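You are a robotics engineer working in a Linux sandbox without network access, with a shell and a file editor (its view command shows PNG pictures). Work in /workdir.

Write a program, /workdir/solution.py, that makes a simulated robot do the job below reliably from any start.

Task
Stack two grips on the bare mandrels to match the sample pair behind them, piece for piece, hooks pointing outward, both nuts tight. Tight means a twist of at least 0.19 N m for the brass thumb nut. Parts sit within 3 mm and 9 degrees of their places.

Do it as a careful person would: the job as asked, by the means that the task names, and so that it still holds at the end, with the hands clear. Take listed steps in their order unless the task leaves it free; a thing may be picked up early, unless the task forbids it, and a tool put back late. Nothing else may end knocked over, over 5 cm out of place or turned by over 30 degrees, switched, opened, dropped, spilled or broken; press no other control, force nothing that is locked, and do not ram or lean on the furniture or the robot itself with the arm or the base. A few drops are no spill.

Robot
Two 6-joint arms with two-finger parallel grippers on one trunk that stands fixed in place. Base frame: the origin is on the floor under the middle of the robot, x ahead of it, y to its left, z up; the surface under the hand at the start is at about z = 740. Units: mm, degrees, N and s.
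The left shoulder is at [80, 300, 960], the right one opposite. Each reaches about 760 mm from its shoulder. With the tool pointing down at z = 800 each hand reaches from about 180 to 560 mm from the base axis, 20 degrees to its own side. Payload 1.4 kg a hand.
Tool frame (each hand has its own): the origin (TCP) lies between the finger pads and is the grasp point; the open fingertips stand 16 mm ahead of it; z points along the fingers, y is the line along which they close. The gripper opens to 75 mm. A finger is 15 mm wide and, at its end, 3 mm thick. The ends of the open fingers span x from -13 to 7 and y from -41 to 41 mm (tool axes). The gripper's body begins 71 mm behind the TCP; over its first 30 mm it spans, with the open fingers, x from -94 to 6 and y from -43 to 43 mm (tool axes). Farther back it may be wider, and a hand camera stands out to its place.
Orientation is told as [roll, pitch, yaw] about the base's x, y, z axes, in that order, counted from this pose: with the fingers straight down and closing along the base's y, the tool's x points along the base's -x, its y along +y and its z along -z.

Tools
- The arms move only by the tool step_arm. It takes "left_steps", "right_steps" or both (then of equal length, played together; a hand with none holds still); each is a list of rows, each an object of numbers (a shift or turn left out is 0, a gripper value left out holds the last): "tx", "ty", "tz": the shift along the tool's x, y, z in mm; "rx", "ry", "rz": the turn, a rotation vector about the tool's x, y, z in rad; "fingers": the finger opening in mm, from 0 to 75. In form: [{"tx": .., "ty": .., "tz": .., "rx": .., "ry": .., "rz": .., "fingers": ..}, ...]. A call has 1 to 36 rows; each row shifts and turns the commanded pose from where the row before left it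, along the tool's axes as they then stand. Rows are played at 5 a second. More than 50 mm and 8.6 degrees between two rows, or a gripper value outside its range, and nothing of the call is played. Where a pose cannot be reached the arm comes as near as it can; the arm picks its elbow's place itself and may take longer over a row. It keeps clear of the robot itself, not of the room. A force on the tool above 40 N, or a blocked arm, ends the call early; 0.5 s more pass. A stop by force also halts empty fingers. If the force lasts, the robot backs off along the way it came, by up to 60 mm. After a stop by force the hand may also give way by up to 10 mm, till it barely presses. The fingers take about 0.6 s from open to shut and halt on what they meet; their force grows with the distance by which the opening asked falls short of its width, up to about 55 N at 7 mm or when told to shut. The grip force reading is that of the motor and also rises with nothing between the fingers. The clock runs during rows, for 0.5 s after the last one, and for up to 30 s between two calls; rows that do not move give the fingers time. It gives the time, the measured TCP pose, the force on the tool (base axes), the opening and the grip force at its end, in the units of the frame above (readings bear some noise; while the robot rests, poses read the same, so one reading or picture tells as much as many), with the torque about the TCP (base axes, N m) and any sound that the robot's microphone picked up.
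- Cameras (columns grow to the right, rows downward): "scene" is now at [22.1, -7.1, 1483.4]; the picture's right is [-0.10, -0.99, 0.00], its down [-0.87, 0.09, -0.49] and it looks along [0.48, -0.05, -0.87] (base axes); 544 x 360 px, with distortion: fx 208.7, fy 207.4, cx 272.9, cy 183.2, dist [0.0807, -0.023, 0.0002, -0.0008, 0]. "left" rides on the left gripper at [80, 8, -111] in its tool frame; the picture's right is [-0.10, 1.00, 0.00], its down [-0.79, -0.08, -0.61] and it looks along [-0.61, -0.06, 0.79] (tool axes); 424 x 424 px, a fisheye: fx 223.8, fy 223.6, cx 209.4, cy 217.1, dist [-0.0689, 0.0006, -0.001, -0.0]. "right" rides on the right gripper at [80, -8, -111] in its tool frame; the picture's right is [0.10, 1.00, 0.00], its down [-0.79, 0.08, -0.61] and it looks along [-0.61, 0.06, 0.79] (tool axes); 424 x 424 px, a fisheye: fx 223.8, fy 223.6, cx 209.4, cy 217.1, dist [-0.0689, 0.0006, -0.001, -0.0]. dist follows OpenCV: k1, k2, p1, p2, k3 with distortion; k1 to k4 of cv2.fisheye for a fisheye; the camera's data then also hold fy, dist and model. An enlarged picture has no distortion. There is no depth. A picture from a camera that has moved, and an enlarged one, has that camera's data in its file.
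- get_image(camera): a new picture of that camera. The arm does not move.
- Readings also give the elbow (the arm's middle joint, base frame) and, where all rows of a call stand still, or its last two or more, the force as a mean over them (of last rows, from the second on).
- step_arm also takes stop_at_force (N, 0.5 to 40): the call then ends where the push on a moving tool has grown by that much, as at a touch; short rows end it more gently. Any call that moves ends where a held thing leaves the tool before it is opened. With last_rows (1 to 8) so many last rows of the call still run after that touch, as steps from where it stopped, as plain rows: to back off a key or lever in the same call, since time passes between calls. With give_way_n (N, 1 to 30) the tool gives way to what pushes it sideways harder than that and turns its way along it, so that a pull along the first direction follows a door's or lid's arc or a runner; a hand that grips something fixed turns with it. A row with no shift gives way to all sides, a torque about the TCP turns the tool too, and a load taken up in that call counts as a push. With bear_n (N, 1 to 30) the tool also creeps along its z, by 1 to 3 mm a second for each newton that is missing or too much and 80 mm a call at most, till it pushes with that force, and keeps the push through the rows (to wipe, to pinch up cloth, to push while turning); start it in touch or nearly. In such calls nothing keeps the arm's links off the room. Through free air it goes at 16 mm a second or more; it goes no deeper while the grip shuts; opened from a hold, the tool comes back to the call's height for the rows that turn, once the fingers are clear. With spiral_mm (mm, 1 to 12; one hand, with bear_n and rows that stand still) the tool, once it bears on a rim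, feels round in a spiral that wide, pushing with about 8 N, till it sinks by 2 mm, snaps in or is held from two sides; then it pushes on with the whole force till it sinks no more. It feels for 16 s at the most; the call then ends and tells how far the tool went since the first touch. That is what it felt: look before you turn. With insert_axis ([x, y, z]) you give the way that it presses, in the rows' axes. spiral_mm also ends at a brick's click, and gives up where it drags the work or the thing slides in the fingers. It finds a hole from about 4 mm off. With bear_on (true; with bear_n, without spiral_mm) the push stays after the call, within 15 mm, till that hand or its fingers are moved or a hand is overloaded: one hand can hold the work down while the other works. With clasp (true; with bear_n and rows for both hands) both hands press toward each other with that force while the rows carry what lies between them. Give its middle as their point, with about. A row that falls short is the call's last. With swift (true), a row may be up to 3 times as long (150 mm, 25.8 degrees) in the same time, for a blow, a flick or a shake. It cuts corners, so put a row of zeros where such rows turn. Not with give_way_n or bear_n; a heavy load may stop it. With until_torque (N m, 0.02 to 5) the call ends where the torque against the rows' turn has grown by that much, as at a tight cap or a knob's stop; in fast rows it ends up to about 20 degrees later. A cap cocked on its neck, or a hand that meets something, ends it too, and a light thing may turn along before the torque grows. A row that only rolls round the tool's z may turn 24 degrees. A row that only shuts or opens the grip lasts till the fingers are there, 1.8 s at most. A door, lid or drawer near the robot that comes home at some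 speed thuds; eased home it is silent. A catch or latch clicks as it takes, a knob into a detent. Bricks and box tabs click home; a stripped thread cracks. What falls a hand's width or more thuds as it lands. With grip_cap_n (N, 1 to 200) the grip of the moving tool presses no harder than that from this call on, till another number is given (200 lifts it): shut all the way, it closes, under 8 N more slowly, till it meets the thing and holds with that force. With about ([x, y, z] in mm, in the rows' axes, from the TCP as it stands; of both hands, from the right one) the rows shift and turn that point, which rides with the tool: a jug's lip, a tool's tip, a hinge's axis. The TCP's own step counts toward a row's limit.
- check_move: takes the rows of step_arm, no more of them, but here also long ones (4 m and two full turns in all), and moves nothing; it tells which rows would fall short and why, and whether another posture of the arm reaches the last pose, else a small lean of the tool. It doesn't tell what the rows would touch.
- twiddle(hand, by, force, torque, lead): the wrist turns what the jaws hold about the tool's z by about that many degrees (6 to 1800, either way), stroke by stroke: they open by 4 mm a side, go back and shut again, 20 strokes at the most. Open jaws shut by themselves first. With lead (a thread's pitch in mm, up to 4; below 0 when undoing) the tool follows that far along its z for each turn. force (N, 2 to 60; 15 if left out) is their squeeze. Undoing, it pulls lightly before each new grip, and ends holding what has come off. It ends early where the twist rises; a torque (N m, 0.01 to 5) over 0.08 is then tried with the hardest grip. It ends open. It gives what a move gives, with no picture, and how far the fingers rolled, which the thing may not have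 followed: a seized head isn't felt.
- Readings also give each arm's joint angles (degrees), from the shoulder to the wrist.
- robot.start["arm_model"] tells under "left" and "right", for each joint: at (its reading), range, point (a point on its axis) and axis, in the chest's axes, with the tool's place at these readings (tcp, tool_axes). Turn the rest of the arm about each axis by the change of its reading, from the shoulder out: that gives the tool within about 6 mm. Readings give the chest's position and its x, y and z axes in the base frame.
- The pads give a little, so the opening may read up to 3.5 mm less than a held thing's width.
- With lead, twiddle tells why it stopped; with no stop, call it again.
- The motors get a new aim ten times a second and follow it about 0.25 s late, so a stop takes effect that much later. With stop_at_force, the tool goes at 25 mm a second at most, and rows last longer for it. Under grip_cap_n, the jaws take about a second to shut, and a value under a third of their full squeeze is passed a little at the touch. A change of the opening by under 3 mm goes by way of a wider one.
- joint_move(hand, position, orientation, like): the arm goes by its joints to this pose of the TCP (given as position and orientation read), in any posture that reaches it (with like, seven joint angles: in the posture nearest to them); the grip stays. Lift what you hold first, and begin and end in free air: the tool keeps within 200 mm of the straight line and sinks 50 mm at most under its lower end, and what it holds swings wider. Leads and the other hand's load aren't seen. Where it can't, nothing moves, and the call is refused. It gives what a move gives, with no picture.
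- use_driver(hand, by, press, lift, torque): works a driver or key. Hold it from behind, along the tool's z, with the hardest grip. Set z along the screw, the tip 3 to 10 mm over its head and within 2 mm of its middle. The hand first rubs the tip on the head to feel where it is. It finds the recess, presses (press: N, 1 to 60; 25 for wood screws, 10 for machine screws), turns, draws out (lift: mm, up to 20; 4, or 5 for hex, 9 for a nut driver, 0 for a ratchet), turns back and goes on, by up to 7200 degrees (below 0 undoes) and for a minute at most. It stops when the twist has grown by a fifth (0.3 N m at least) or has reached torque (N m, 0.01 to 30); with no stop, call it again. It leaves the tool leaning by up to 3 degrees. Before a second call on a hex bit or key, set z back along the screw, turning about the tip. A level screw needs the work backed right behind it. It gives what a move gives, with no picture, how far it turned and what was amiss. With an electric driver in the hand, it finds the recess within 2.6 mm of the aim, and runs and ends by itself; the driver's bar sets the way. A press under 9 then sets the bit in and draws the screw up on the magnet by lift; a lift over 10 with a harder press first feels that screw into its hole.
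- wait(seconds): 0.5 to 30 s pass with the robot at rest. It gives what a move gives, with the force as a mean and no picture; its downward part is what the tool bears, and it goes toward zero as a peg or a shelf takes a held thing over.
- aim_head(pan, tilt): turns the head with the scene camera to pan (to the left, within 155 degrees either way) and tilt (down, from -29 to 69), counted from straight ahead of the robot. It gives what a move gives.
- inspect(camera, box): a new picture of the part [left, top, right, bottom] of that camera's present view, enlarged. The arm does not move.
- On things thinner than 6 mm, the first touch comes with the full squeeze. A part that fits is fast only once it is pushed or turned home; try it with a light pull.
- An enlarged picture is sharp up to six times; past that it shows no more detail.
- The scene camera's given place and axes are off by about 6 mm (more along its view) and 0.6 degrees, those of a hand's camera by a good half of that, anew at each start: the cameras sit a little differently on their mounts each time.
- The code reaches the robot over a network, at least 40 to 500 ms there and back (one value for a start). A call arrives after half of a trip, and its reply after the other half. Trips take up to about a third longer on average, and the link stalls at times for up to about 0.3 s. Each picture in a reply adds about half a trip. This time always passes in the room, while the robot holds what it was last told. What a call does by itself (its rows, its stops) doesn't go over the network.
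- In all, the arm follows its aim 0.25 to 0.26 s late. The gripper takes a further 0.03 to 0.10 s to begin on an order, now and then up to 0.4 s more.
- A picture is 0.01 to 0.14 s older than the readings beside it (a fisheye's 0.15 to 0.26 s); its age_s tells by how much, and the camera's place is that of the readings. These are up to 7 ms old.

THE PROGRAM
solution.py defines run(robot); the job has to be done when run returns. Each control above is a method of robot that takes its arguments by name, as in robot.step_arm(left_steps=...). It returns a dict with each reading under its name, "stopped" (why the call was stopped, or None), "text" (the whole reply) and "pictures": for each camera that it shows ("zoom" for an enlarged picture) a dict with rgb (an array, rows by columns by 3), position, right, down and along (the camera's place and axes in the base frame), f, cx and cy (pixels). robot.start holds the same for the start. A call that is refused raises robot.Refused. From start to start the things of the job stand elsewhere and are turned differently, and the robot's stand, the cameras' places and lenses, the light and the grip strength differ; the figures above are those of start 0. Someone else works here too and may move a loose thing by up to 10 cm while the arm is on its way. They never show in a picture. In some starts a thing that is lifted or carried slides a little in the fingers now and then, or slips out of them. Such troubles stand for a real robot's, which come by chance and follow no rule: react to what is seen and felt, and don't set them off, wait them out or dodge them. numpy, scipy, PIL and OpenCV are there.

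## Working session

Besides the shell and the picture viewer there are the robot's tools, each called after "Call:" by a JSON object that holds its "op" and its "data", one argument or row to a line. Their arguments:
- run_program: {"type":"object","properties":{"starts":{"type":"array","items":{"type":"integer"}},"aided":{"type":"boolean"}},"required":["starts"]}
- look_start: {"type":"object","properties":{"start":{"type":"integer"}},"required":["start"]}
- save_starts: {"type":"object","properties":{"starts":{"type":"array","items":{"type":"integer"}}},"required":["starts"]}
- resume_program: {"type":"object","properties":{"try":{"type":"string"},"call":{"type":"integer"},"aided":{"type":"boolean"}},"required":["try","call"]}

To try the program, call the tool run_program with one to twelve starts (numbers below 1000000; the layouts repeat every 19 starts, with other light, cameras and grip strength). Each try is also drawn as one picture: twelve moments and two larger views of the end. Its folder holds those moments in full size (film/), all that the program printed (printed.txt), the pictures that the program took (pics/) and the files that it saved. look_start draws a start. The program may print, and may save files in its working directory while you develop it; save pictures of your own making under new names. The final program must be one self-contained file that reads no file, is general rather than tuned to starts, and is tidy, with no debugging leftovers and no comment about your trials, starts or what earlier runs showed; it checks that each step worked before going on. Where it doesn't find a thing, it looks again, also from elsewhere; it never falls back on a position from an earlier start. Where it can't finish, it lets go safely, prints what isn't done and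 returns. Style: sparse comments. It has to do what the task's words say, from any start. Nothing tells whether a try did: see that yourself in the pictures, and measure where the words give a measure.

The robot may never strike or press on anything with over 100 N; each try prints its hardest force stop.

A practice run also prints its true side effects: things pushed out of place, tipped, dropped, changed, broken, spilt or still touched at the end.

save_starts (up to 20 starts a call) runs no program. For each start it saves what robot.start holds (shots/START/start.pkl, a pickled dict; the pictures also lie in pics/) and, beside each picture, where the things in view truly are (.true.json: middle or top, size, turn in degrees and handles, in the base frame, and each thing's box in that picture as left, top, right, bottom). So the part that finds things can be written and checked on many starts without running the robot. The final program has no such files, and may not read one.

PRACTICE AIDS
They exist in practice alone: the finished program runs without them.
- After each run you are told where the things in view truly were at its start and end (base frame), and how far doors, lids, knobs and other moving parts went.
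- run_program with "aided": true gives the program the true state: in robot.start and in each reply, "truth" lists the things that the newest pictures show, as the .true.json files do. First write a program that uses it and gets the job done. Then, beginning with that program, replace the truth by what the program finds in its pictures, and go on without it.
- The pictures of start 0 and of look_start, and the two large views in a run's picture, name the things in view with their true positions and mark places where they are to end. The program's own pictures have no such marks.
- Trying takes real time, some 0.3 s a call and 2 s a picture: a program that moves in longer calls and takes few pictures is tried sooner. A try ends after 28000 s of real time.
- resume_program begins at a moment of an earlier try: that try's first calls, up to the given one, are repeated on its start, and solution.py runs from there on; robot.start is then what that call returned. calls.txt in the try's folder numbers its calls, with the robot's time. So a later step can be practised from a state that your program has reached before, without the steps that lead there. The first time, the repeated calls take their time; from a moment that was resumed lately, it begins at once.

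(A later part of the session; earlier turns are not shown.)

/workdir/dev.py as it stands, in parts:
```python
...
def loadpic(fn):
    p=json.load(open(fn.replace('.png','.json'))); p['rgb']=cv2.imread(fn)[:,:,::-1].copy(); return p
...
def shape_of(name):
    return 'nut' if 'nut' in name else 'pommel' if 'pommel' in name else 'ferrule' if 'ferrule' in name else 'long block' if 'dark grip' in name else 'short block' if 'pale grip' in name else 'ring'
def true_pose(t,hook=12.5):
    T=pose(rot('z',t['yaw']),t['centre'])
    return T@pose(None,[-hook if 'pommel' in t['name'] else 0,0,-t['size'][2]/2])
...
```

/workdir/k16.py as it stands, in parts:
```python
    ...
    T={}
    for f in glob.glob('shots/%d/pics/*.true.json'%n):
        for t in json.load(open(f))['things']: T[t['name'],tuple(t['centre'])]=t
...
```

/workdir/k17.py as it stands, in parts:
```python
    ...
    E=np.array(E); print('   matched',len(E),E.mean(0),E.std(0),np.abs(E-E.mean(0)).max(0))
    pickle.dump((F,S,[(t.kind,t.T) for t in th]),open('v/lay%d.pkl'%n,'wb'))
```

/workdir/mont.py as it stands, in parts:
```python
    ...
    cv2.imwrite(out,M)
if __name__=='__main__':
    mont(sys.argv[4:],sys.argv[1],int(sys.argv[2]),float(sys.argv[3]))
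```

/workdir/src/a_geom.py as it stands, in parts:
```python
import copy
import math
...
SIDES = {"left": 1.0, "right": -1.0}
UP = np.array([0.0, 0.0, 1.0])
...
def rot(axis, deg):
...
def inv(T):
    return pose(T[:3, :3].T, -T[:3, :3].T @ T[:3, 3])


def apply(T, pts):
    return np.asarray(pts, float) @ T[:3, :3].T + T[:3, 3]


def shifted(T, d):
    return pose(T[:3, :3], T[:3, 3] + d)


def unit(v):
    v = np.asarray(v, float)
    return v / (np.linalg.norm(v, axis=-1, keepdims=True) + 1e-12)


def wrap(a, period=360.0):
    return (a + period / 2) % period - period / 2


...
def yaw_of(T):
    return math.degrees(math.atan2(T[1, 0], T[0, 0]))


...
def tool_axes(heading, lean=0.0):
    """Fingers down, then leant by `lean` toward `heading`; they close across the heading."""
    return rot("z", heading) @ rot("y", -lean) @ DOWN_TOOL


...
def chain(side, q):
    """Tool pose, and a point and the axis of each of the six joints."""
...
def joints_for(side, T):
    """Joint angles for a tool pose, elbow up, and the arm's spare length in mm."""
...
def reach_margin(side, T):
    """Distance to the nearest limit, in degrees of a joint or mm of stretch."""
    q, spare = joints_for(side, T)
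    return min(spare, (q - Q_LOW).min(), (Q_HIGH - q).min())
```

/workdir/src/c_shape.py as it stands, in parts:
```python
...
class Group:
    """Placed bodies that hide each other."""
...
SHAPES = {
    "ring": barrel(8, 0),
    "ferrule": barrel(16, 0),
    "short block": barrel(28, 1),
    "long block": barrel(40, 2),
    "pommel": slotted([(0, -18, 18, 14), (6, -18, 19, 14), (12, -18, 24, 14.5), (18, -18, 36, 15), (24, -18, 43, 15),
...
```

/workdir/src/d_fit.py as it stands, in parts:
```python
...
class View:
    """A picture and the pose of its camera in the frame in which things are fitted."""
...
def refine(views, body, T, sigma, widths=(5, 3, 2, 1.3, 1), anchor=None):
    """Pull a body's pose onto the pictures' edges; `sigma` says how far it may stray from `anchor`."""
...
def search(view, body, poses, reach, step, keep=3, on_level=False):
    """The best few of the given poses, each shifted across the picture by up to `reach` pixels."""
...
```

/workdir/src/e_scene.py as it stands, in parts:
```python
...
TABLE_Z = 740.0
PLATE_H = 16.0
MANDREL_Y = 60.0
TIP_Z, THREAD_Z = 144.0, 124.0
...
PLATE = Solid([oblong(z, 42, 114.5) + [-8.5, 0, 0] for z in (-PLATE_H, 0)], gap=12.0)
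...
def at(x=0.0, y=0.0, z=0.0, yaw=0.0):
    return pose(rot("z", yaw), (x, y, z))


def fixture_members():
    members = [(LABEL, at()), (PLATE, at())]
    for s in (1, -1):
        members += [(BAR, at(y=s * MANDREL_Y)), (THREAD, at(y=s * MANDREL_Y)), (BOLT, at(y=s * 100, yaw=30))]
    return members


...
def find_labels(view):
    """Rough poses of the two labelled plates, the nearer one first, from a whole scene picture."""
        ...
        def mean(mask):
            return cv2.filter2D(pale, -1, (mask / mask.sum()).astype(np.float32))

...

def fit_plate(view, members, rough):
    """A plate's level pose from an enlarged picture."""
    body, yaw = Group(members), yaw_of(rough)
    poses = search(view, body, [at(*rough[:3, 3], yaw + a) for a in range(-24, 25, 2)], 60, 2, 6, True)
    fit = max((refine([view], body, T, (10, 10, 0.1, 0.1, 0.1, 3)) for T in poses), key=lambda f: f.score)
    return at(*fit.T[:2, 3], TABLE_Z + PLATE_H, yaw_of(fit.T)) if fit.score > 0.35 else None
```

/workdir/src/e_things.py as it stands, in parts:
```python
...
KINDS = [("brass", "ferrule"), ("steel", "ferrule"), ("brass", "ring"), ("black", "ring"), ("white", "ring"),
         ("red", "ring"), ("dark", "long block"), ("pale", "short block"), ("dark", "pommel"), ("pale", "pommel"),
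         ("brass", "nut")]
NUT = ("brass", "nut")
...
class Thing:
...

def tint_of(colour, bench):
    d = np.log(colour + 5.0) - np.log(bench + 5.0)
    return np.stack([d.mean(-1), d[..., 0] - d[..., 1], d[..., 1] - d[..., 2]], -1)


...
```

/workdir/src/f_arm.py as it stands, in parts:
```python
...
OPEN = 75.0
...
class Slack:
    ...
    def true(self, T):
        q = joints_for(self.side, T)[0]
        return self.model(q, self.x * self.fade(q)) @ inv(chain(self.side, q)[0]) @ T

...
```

```bash
cd /workdir && python3 - <<'EOF'
s=open('src/e_scene.py').read()
a=s.index("def fit_plate")
s=s[:a]+'''def fit_plate(view, members, roughs):
    """A plate's level pose from an enlarged picture."""
    body = Group(members)
    poses = search(view, body, [T @ at(yaw=a) for T in roughs for a in range(-20, 21, 2)], 60, 2, 6, True)
    fit = max((refine([view], body, T, (10, 10, 0.1, 0.1, 0.1, 3)) for T in poses), key=lambda f: f.score)
    return at(*fit.T[:2, 3], TABLE_Z + PLATE_H, yaw_of(fit.T)) if fit.score > 0.35 else None
'''
open('src/e_scene.py','w').write(s)
s=open('src/e_things.py').read()
s=s.replace('''def tint_of(''','''class Stack:
    """A mandrel, the kinds that belong on it from the foot up, and how many of them are on."""

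    def __init__(self, plate, side, kinds, count=0):
        self.side, self.kinds, self.count = side, kinds, count
        self.foot = plate @ at(y=SIDES[side] * MANDREL_Y, yaw=90 * SIDES[side])
        self.tight = False

    def seat(self, k):
        return sum(SHAPES[shape].height for _, shape in self.kinds[:k])

    def pieces(self, count=None):
        return [(SHAPES[shape], self.foot @ at(z=self.seat(k)))
                for k, (_, shape) in enumerate(self.kinds[:self.count if count is None else count])]

    @property
    def wanted(self):
        return self.kinds[self.count:]


def tint_of(''',1)
open('src/e_things.py','w').write(s)
EOF
cat > src/g_room.py <<'EOF'


# -------------------------------------------------------------- keeping clear

# Balls that fill a finger: z, radius, and their x.
FINGER_BALLS = [(15, 1.5, (6, 0, -5)), (8, 2.2, (5, -1, -6, -10)), (0, 3, (3.5, -3, -10, -16)),
                (-9, 4, (2, -6, -14, -22)), (-20, 6, (0, -10, -20, -31)), (-33, 8.5, (-2, -15, -28, -41)),
                (-48, 11, (-5, -22, -39, -56)), (-62, 13, (-7, -25, -44, -63, -82))]
CAMERA = np.array([87.0, 8.0, -120.0])


@functools.lru_cache(maxsize=None)
def hand_balls(side, opening):
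    """Rows of x, y, z and radius that fill the hand, in the tool's frame."""
    camera = CAMERA * [1, SIDES[side], 1]
    balls = [(x, s * (opening / 2 + r), z, r) for z, r, xs in FINGER_BALLS for x in xs for s in (1, -1)]
    balls += [(x, y, -85, 14) for x in (-8, -32, -56, -80) for y in (-29, 0, 29)]
    balls += [(-44, 0, z, 31) for z in (-115, -145)] + [(*camera, 16)]
    balls += [(x, camera[1], -122, 8) for x in range(-5, 75, 13)]
    return np.array(balls, float)


def load_balls(thing, H):
    """The same for a held thing."""
    points = apply(H, thing.body.V[:, ::4].reshape(-1, 3))
    return np.c_[points, np.zeros(len(points))]


def arm_balls(side, T):
    _, p, axes = chain(side, joints_for(side, T)[0])
    motor = SIDES[side] * axes[4]
    return np.array([(*p[4], 36), (*(p[4] + 40 * motor), 36), (*(p[4] + 80 * motor), 38), (*p[3], 42),
                     *((*(p[3] + (p[2] - p[3]) * t), 42) for t in (0.2, 0.4))])


def prism(body, T):
    """A body as an upright prism with rounded corners: middle, yaw, core half sizes, rounding and top."""
    points, R = apply(T, body.points), rot("z", yaw_of(T))[:2, :2]
    flat = points[:, :2] @ R
    half = np.ptp(flat, axis=0) / 2
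    rounding = 0.7 * half.min() if len(points) > 12 else 0.0
    return [*(R @ (flat.min(0) + half)), *R[:, 0], *(half - rounding), rounding, points[:, 2].max()]


ROBOT = [[60, 300, 1, 0, 0, 0, 85, 1020], [60, -300, 1, 0, 0, 0, 85, 1020], [10, 0, 1, 0, 0, 0, 70, 1500]]


class Room:
    """What the hand must keep off."""

    def __init__(self, items):
        self.prisms = np.array(ROBOT + [prism(body, T) for body, T in items], float)

    def gaps(self, balls):
        """The distance of each ball from the nearest prism."""
        x, y, c, s, a, b, rounding, top = self.prisms.T
        dx, dy = balls[..., 0, None] - x, balls[..., 1, None] - y
        side = np.hypot(np.maximum(abs(c * dx + s * dy) - a, 0), np.maximum(abs(c * dy - s * dx) - b, 0)) - rounding
        over = balls[..., 2, None] - top
        distance = np.hypot(np.maximum(side, 0), np.maximum(over, 0)) + np.minimum(np.maximum(side, over), 0)
        return distance.min(-1) - balls[..., 3]

    def gap(self, side, T, balls, spare_tips=False):
        """The least distance of the arm and the balls that ride on its tool from the prisms and the bench."""
        placed = np.vstack([np.c_[apply(T, balls[:, :3]), balls[:, 3]], arm_balls(side, T)])
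        height = placed[:, 2] - placed[:, 3] - TABLE_Z
        if spare_tips:
            height[:len(balls)][balls[:, 2] > -40] = np.inf
        return min(self.gaps(placed).min(), height.min())


def azimuth(side, p):
    return math.degrees(math.atan2(p[1] - 300 * SIDES[side], p[0] - 60))


def outward(side, p):
    return unit([p[0] - 60, p[1] - 300 * SIDES[side], 0.0])


def round_about(side, bearing, radius, z, lean):
    return pose(tool_axes(bearing, lean), [60, 300 * SIDES[side], z] + rot("z", bearing) @ [radius, 0, 0])


def stations(side, T):
    """Postures to pass through on the way from or to T."""
    p, out = T[:3, 3], []
    for rise in (0, 40, 90, 150, 210):
        ways = (shifted(T, rise * UP - pull * outward(side, p)) for pull in range(0 if rise else 80, 260, 20))
        out += [X for X in ways if reach_margin(side, X) > 12 and X[2, 3] < 1020][:1]
    out += [round_about(side, azimuth(side, p), 340, z, 15) for z in (830, 970)]
    return [joints_for(side, X)[0] for X in out]


def route(room, side, A, B, balls, laden=False):
    """Poses from A to B that keep clear of the room, low ones if the hand is laden; None if there are none."""
    nodes = [joints_for(side, T)[0] for T in (A, B)] + stations(side, A) + stations(side, B)
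    places = np.array([chain(side, q)[0][:3, 3] for q in nodes])
    ends = [(T[:3, 3], room.gap(side, T, balls)) for T in (A, B)]

    def length(i, k):
        return max(np.linalg.norm(places[i] - places[k]), 4.5 * np.abs(nodes[i] - nodes[k]).max())

    def leg(i, k):
        poses = []
        for t in np.linspace(0, 1, int(length(i, k) / 14) + 2)[1:]:
            T = chain(side, nodes[i] + (nodes[k] - nodes[i]) * t)[0]
            need = min([24] + [gap - 3 + 0.2 * np.linalg.norm(T[:3, 3] - p) for p, gap in ends])
            if room.gap(side, T, balls) < need:
                return None
            poses.append(T)
        return poses

    reached, queue = {0: []}, []
    last, cost = 0, 0.0
    while last != 1:
        for k in set(range(len(nodes))) - set(reached):
            height = (places[last, 2] + places[k, 2]) / 2 - TABLE_Z
            total = cost + 30 + length(last, k) * (1 + laden * height / 80)
            heapq.heappush(queue, (total + length(k, 1), total, last, k))
        while True:
            if not queue:
                return None
            _, cost, i, last = heapq.heappop(queue)
            poses = None if last in reached else leg(i, last)
            if poses:
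                reached[last] = reached[i] + poses
                break
    return reached[1][:-1] + [B]
EOF
cat > src/h_plan.py <<'EOF'


# ------------------------------------------------------------------ planning

NO_WAY = math.inf
PAD = np.array([[6.0, 0, -8], [6.5, 0, 16], [-6, 0, 15.5], [-26, 0, -8]])
HOVER = 22.0


def strain(margin):
    return 8 * math.exp(-margin / 7) if margin > 3 else NO_WAY


def risk(gap):
    return 14 * math.exp(-gap / 4) if gap > 0.5 else NO_WAY


def grip_pose(thing, T, angle, lean, low, along=0.0):
    """The hand astride a thing that lies at T, its fingertips `low` above the thing's underside."""
    turn = rot("z", yaw_of(T) + angle)
    points = apply(T, thing.body.points) @ turn
    pad = PAD @ tool_axes(0, lean).T
    tip = pad[:, 2].argmin()
    level = pad[tip, 2] + np.clip(np.ptp(points[:, 2]) - low - 1, 3, 8)
    section = np.mean([np.interp(level, edge[:, 2], edge[:, 0]) for edge in (pad[tip::-1], pad[tip:])])
    p = [points[:, 0].mean() + along - section, (points[:, 1].min() + points[:, 1].max()) / 2,
         points[:, 2].min() + low - pad[tip, 2]]
    return pose(turn @ tool_axes(0, lean), turn @ p)


def span(thing, H):
    """A thing's width between the fingers."""
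    return np.ptp(apply(H, thing.body.points)[:, 1])


def way_in(room, arm, G, thing, H, opening):
    """The cost of coming to G and of leaving it, and the two offsets from G through which that goes."""
    cost = strain(arm.margin(G))
    if cost == NO_WAY:
        return NO_WAY, None
    balls, load = hand_balls(arm.side, round(opening)), load_balls(thing, H)
    gap = room.gap(arm.side, G, balls, True)
    if risk(gap) == NO_WAY:
        return NO_WAY, None
    load = np.c_[apply(G, load[:, :3]), load[:, 3]]
    snug = min(room.gaps(load).min(), 6) - 1
    rise, back = load[:, 2].max() + 45 - G[2, 3], G[:3, 2] / G[2, 2]
    best = NO_WAY, None
    for first, then in ((UP, UP), (UP, back), (back, back)):
        near = 12 * first
        far = near + 8 * first + (rise - 20) * then
        offsets = (near, (near + far) / 2, far)
        if min(room.gaps(load + [*d, 0]).min() for d in offsets) > snug:
            least = min([gap] + [room.gap(arm.side, shifted(G, d), balls, True) + 0.1 * d[2] for d in offsets])
            clear = room.gap(arm.side, shifted(G, far), balls)
            total = cost + risk(least) + risk(clear - 4) + strain(min(arm.margin(shifted(G, d)) for d in (near, far)))
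            if total < best[0]:
                best = total, (near, far)
            if total < cost + risk(gap) + 0.3:
                break
    return best


class Grasp:
    """A way to take hold of a thing, with what speaks against it."""

    def __init__(self, arm, thing, angle, lean, low, along, play):
        self.arm, self.thing, self.play = arm, thing, play
        self.style, self.way = (angle, lean, low, along), None
        skew = 0 if thing.kind == NUT else abs(wrap(angle, 180))
        self.cost = (abs(lean - 20) / 15 + max(lean - 44, 0) / 3 + abs(along) / 2 + (10 - play) / 3
                     + min(skew / 12, 3 + (90 - skew) / 12) * (2 if thing.shape == "pommel" else 1)
                     + abs(low - usual_low(thing)) / 10)

    def pose(self, T=None):
        return grip_pose(self.thing, self.thing.T if T is None else T, *self.style)

    def weigh(self, room, T=None):
        T = self.thing.T if T is None else T
        G = self.pose(T)
        if reach_margin(self.arm.side, G) < -12:
            return NO_WAY
        self.H = inv(G) @ T
        self.opening = min(span(self.thing, self.H) + 2 * self.play, OPEN)
        cost, self.way = way_in(room, self.arm, G, self.thing, self.H, self.opening)
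        return self.cost + cost + abs(wrap(yaw_of(T) + self.style[0] - azimuth(self.arm.side, T[:3, 3]))) / 90


def usual_low(thing):
    return {"ring": 3.0, "nut": 3.5, "ferrule": 4.5, "long block": 10.0}.get(thing.shape, 7.0)


LEANS = (10, 20, 25, 30, 35, 40, 44, 48, 51)


def any_grasps(arms, thing):
    low, height = usual_low(thing), thing.body.height
    postures = [(lean, low) for lean in (0, *LEANS)]
    if height > 20:
        postures += [(lean, height - 14) for lean in (20, 35, 48, 54, 58)]
    offsets = (0,) if thing.kind == NUT else (0, -4, 4, -7)
    return [Grasp(arm, thing, angle, lean, low, along, play) for arm in arms for angle in range(0, 360, 15)
            for lean, low in postures for along in offsets for play in (10, 5)
            if abs(wrap(yaw_of(thing.T) + angle - azimuth(arm.side, thing.middle))) < 125]


def cheapest(options, weigh, count=1, limit=NO_WAY):
    """The few options of least weight, as pairs of weight and option; none weighs less than its cost."""
    found = []
    for option in sorted(options, key=lambda o: o.cost):
        if option.cost >= (found[-1][0] if len(found) == count else limit):
            break
        weight = weigh(option)
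        if weight < limit:
            found = sorted(found + [(weight, option)], key=lambda f: f[0])[:count]
    return found


def threading(room, arm, stack, thing, H):
    """The cost of threading a held thing, its yaw on the mandrel and how far it can be lowered."""
    balls = hand_balls(arm.side, round(span(thing, H) + 12))
    full = TIP_Z - stack.seat(stack.kinds.index(thing.kind, stack.count))
    yaws = {"pommel": (0,), "nut": range(0, 360, 15)}.get(thing.shape, (0, 180))
    best = NO_WAY, None, None
    for yaw in yaws:
        X = stack.foot @ at(z=TIP_Z, yaw=yaw) @ inv(H)
        if reach_margin(arm.side, X) < -12:
            continue
        cost = strain(arm.margin(shifted(X, HOVER * UP)) - 3)
        if thing.kind == NUT:
            cost += abs(wrap(yaw_of(X) + 180 - azimuth(arm.side, X[:3, 3])) - 45) / 45
        depth = min(full, (64 + H[2, 3]) / max(-H[2, 2], 0.3))
        for d in np.linspace(0, depth, 5):
            low = shifted(X, -d * UP)
            if arm.margin(low) < 5 or room.gap(arm.side, low, balls) < 8:
                depth = d - depth / 4
                break
        cost += (full - depth) / 30 if depth >= min(full, 40) else NO_WAY
        if cost < best[0]:
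            best = cost, yaw, depth
    return best


def direct_grasps(room, arms, stack, thing):
    """The grasps with which a thing can go straight onto the stack; their cost includes the threading."""
    grasps = []
    for arm in arms:
        for lean in LEANS[:-2]:
            for angle in (0,) if thing.kind == NUT else (0, 180):
                low = usual_low(thing)
                cost = threading(room, arm, stack, thing, inv(grip_pose(thing, np.eye(4), angle, lean, low)))[0]
                for turn in range(0, 360, 15) if thing.kind == NUT else (angle,):
                    for along, play in ((0, 10), (0, 5), (4, 5), (-4, 5))[:2 if thing.kind == NUT else 4]:
                        grasps.append(Grasp(arm, thing, turn, lean, low, along, play))
                        grasps[-1].cost += cost
    return [g for g in grasps if g.cost < NO_WAY]


class Spot:
    """A pose in which to put a held thing down."""

    def __init__(self, T, cost):
        self.T, self.cost, self.way = T, cost, None


def awkwardness(side, G):
    p = G[:3, 3]
    return (abs(wrap(yaw_of(G) + 180 - azimuth(side, p))) / 90) ** 2 + strain(reach_margin(side, G) - 10) \
        + max(350 - math.hypot(p[0] - 60, p[1] - 300 * SIDES[side]), 0) / 25


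def put_down(room, plate, arm, thing, H, takers=()):
    """The best free spot for a held thing, if possible one from which one of the `takers` gets it."""
    takers = sorted((g for g in takers if g.play == 10), key=lambda g: g.cost)
    takers = [(g, g.pose(np.eye(4))) for g in takers if thing.kind != NUT or g.style[0] % 90 == 0][:4]
    spots, reach = [], np.linalg.norm(thing.body.points[:, :2], axis=1).max()
    for x in range(280, 530, 35):
        for y in plate[1, 3] + np.arange(-520, 521, 40):
            free = room.gaps(np.array([x, y, TABLE_Z, reach]))
            if free < 22 or math.hypot(x - 60, y - 300 * SIDES[arm.side]) > 640:
                continue
            for yaw in range(0, 360, 30):
                T = at(x, y, TABLE_Z, yaw)
                cost = awkwardness(arm.side, T @ inv(H)) + 40 / free
                if cost < NO_WAY:
                    onward = min([g.cost + awkwardness(g.arm.side, T @ G) for g, G in takers] + [40])
                    spots.append(Spot(T, cost + onward * bool(takers)))

    def weigh(spot):
        cost, spot.way = way_in(room, arm, spot.T @ inv(H), thing, H, span(thing, H) + 16)
        if takers and cost < NO_WAY:
            cost += min([g.weigh(room, spot.T) - g.cost for g, _ in takers] + [40])
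        return spot.cost + cost

    return (cheapest(sorted(spots, key=lambda s: s.cost)[:80], weigh) or [(NO_WAY, None)])[0]
EOF
sed -i 's/^import copy$/import copy\nimport functools\nimport heapq/' src/a_geom.py
cat > k19.py <<'EOF'
from dev import *
import time
SEQ={'left':[('brass','ferrule'),('black','ring'),('white','ring'),('dark','long block'),('white','ring'),('black','ring'),('dark','pommel'),('brass','ring'),NUT],
'right':[('steel','ferrule'),('red','ring'),('pale','short block'),('black','ring'),('pale','short block'),('red','ring'),('pale','pommel'),NUT]}
class FA:
    def __init__(s,side): s.side=side
    def margin(s,T): return reach_margin(s.side,T)
arms=[FA('left'),FA('right')]
def layout(n):
    T={}
    for f in glob.glob('shots/%d/pics/*.true.json'%n):
        for t in json.load(open(f))['things']: T[t['name'],tuple(t['centre'])]=t
    things=[Thing((t['name'].split()[0],shape_of(t['name'])),true_pose(t)) for t in T.values()]
    F,S=find_labels(View(loadpic('shots/%d/pics/000_scene.png'%n))) or (None,None)
    return things,F
if __name__=='__main__':
  for n in map(int,sys.argv[1:]):
    F,S,th=pickle.load(open('v/lay%d.pkl'%n,'rb')); things=[Thing(k,T) for k,T in th]
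    samples=[Stack(S,s,SEQ[s],len(SEQ[s])) for s in SIDES]
    base=[(b,F@T) for b,T in fixture_members()[1:]]+[(PLATE,S)]+[p for s in samples for p in s.pieces()]
    print('layout',n-19,F[:2,3])
    for t in things:
        side=next(s for s in SIDES if t.kind in SEQ[s]); st=Stack(F,side,SEQ[side]); o=[]; t0=time.time()
        full=[p for s in SIDES for p in Stack(F,s,SEQ[s]).pieces(9)]
        rest=[(u.body,u.T) for u in things if u is not t]
        room=Room(base+rest)
        D=direct_grasps(Room([(b,T) for b,T in base if np.linalg.norm(T[:2,3]-st.foot[:2,3])>5]),arms,st,t)
        d=cheapest(D,lambda g:g.weigh(room)); t1=time.time()
        a=cheapest(any_grasps(arms,t),lambda g:g.weigh(room)); t2=time.time()
        rf=Room(base+rest+full); b=cheapest(any_grasps(arms,t),lambda g:g.weigh(rf)); t3=time.time()
        p=put_down(room,F,a[0][1].arm,t,a[0][1].H,D) if a else (NO_WAY,None); t4=time.time()
        f=lambda r:'%5.1f %s%s'%(r[0][0],r[0][1].arm.side[0],r[0][1].style) if r else 'NONE'
        print('  %-17s %4d %4d'%(t.name,*t.T[:2,3]),side[0],'| D',f(d),'| any',f(a),'| full %.1f'%(b[0][0] if b else 99),'| put %.1f'%p[0],p[1].T[:2,3].astype(int) if p[1] else '','t %.1f %.1f %.1f'%(t1-t0,t2-t1,t4-t3))
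EOF
python3 k19.py 19 20
```

```text
layout 0 [486.06   0.17]
  dark long block    389  -74 l | D   2.4 l(180, 35, 10.0, 0) | any   0.8 r(0, 20, 10.0, 0) | full 0.8 | put 3.6 [350 -79] t 0.0 0.1 0.2
  steel ferrule      440  367 r | D   6.5 l(180, 40, 4.5, 0) | any   0.4 l(180, 20, 4.5, 0) | full 0.4 | put 4.0 [420 200] t 0.0 0.0 0.1
  brass nut          706 -285 l | D   2.1 r(0, 44, 3.5, 0) | any   1.8 r(0, 44, 3.5, 0) | full 1.8 | put 2.2 [420 200] t 0.2 0.1 0.1
  red ring           556 -248 r | D   2.3 r(0, 44, 3.0, 0) | any   0.1 r(0, 20, 3.0, 0) | full 0.1 | put 2.5 [ 525 -519] t 0.0 0.0 0.1
  brass ferrule      567   14 l | D   3.7 l(180, 30, 4.5, 0) | any   1.4 l(180, 30, 4.5, 0) | full 6.1 | put 3.1 [455 520] t 0.0 0.1 0.1
  red ring           298 -293 r | D   3.3 r(180, 44, 3.0, 0) | any   1.0 r(180, 20, 3.0, 0) | full 1.0 | put 2.5 [ 525 -519] t 0.0 0.1 0.1
  white ring         335 -462 l | D   6.1 r(180, 40, 3.0, 0) | any   0.8 r(180, 20, 3.0, 0) | full 0.8 | put 4.4 [280 -39] t 0.0 0.1 0.2
  brass ring         324 -384 l | D   3.3 r(180, 44, 3.0, 0) | any   0.6 r(180, 20, 3.0, 0) | full 0.6 | put 3.8 [280 -39] t 0.0 0.0 0.2
  dark pommel        388  105 l | D NONE | any   0.5 r(180, 20, 7.0, 0) | full 0.5 | put 4.3 [350  80] t 0.0 0.1 0.1
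  pale short block   345   -3 r | D   2.6 r(180, 44, 7.0, 0) | any   0.3 l(180, 20, 7.0, 0) | full 0.3 | put 3.1 [420 200] t 0.1 0.1 0.1
  black ring         418 -175 l | D   3.1 l(180, 44, 3.0, 0) | any   0.3 r(180, 20, 3.0, 0) | full 0.3 | put 3.4 [ 420 -199] t 0.0 0.0 0.1
  black ring         662 -212 l | D   5.7 r(0, 40, 3.0, 0) | any   1.4 r(0, 35, 3.0, 0) | full 1.4 | put 4.8 [280 -39] t 0.0 0.1 0.2
  pale pommel        545  368 r | D   2.8 l(0, 44, 7.0, 0) | any   0.7 l(0, 20, 7.0, 0) | full 0.7 | put 4.5 [420 200] t 0.0 0.1 0.1
  brass nut          427 -339 l | D   1.8 r(0, 35, 3.5, 0) | any   0.1 r(0, 20, 3.5, 0) | full 0.1 | put 2.4 [280 -39] t 0.2 0.0 0.1
  white ring         540 -106 l | D  20.9 r(0, 40, 3.0, 4) | any   5.1 r(315, 20, 3.0, 0) | full 9.4 | put 3.9 [280 -39] t 0.0 0.3 0.1
  black ring         282  237 l | D   4.2 l(0, 30, 3.0, 0) | any   1.0 l(0, 20, 3.0, 0) | full 1.0 | put 2.6 [455 520] t 0.1 0.1 0.1
  pale short block   547  261 r | D   4.4 l(0, 44, 7.0, 0) | any   0.4 l(0, 20, 7.0, 0) | full 0.4 | put 3.1 [420 200] t 0.0 0.1 0.1
layout 1 [461.52 294.85]
  dark pommel        288  454 l | D   2.2 l(0, 20, 7.0, 0) | any   0.6 l(0, 20, 7.0, 0) | full 0.6 | put 2.4 [ 315 -145] t 0.0 0.1 0.1
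  dark long block    466  108 l | D  11.5 l(180, 35, 10.0, 0) | any   1.7 l(195, 20, 10.0, 0) | full 2.6 | put 3.8 [525  54] t 0.1 0.1 0.1
  red ring           327   92 r | D   4.4 l(0, 20, 3.0, 0) | any   0.2 r(0, 20, 3.0, 0) | full 0.2 | put 4.7 [420 -65] t 0.1 0.0 0.1
  black ring         409  572 l | D   4.1 l(0, 20, 3.0, 0) | any   0.6 l(0, 20, 3.0, 0) | full 0.6 | put 4.0 [ 315 -145] t 0.0 0.0 0.1
  pale pommel        489  607 r | D  11.9 l(180, 10, 7.0, 0) | any   1.7 l(180, 25, 7.0, 0) | full 1.7 | put 8.8 [ 280 -145] t 0.1 0.1 0.3
  brass ferrule      288  698 l | D   4.8 l(0, 20, 4.5, 0) | any   0.7 l(0, 20, 4.5, 0) | full 0.7 | put 4.4 [280 734] t 0.0 0.0 0.1
  red ring           681   95 r | D NONE | any   5.1 l(270, 44, 3.0, 0) | full 5.1 | put 4.9 [ 280 -185] t 0.0 0.1 0.3
  steel ferrule      347  316 r | D   4.2 l(0, 20, 4.5, 0) | any   0.2 l(0, 20, 4.5, 0) | full 0.2 | put 4.6 [ 280 -185] t 0.0 0.0 0.1
  white ring         308  -31 l | D   4.0 l(0, 20, 3.0, 0) | any   0.4 r(0, 20, 3.0, 0) | full 0.4 | put 4.4 [280 -25] t 0.0 0.0 0.2
  black ring         572  240 l | D   5.2 l(180, 10, 3.0, 0) | any   1.5 l(195, 20, 3.0, 0) | full 1.9 | put 4.1 [ 315 -145] t 0.1 0.1 0.1
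  pale short block   521  361 r | D  18.1 l(0, 40, 7.0, 0) | any   6.2 l(270, 20, 7.0, 0) | full 14.9 | put 4.8 [ 280 -145] t 0.2 1.2 0.5
  pale short block   490  458 r | D   3.6 l(0, 20, 7.0, 0) | any   0.3 l(0, 20, 7.0, 0) | full 2.4 | put 3.8 [ 280 -185] t 0.0 0.1 0.1
  white ring         602  355 l | D   5.1 l(180, 25, 3.0, 0) | any   1.7 l(180, 30, 3.0, 0) | full 1.7 | put 3.7 [ 280 -185] t 0.0 0.1 0.1
  black ring         319  238 l | D   4.2 l(0, 20, 3.0, 0) | any   0.7 l(0, 20, 3.0, 0) | full 0.7 | put 4.0 [ 315 -145] t 0.0 0.0 0.1
  brass nut          570  -78 l | D   1.9 l(330, 44, 3.5, 0) | any   0.4 r(30, 25, 3.5, 0) | full 0.4 | put 1.1 [420 -65] t 0.2 0.1 0.2
  brass ring         511 -147 l | D   4.6 l(180, 44, 3.0, 0) | any   0.4 r(180, 20, 3.0, 0) | full 0.4 | put 2.7 [420 -65] t 0.0 0.0 0.1
  brass nut          407   64 l | D   0.5 l(330, 20, 3.5, 0) | any   0.0 r(45, 20, 3.5, 0) | full 0.0 | put 0.9 [455 -25] t 0.2 0.1 0.1
```

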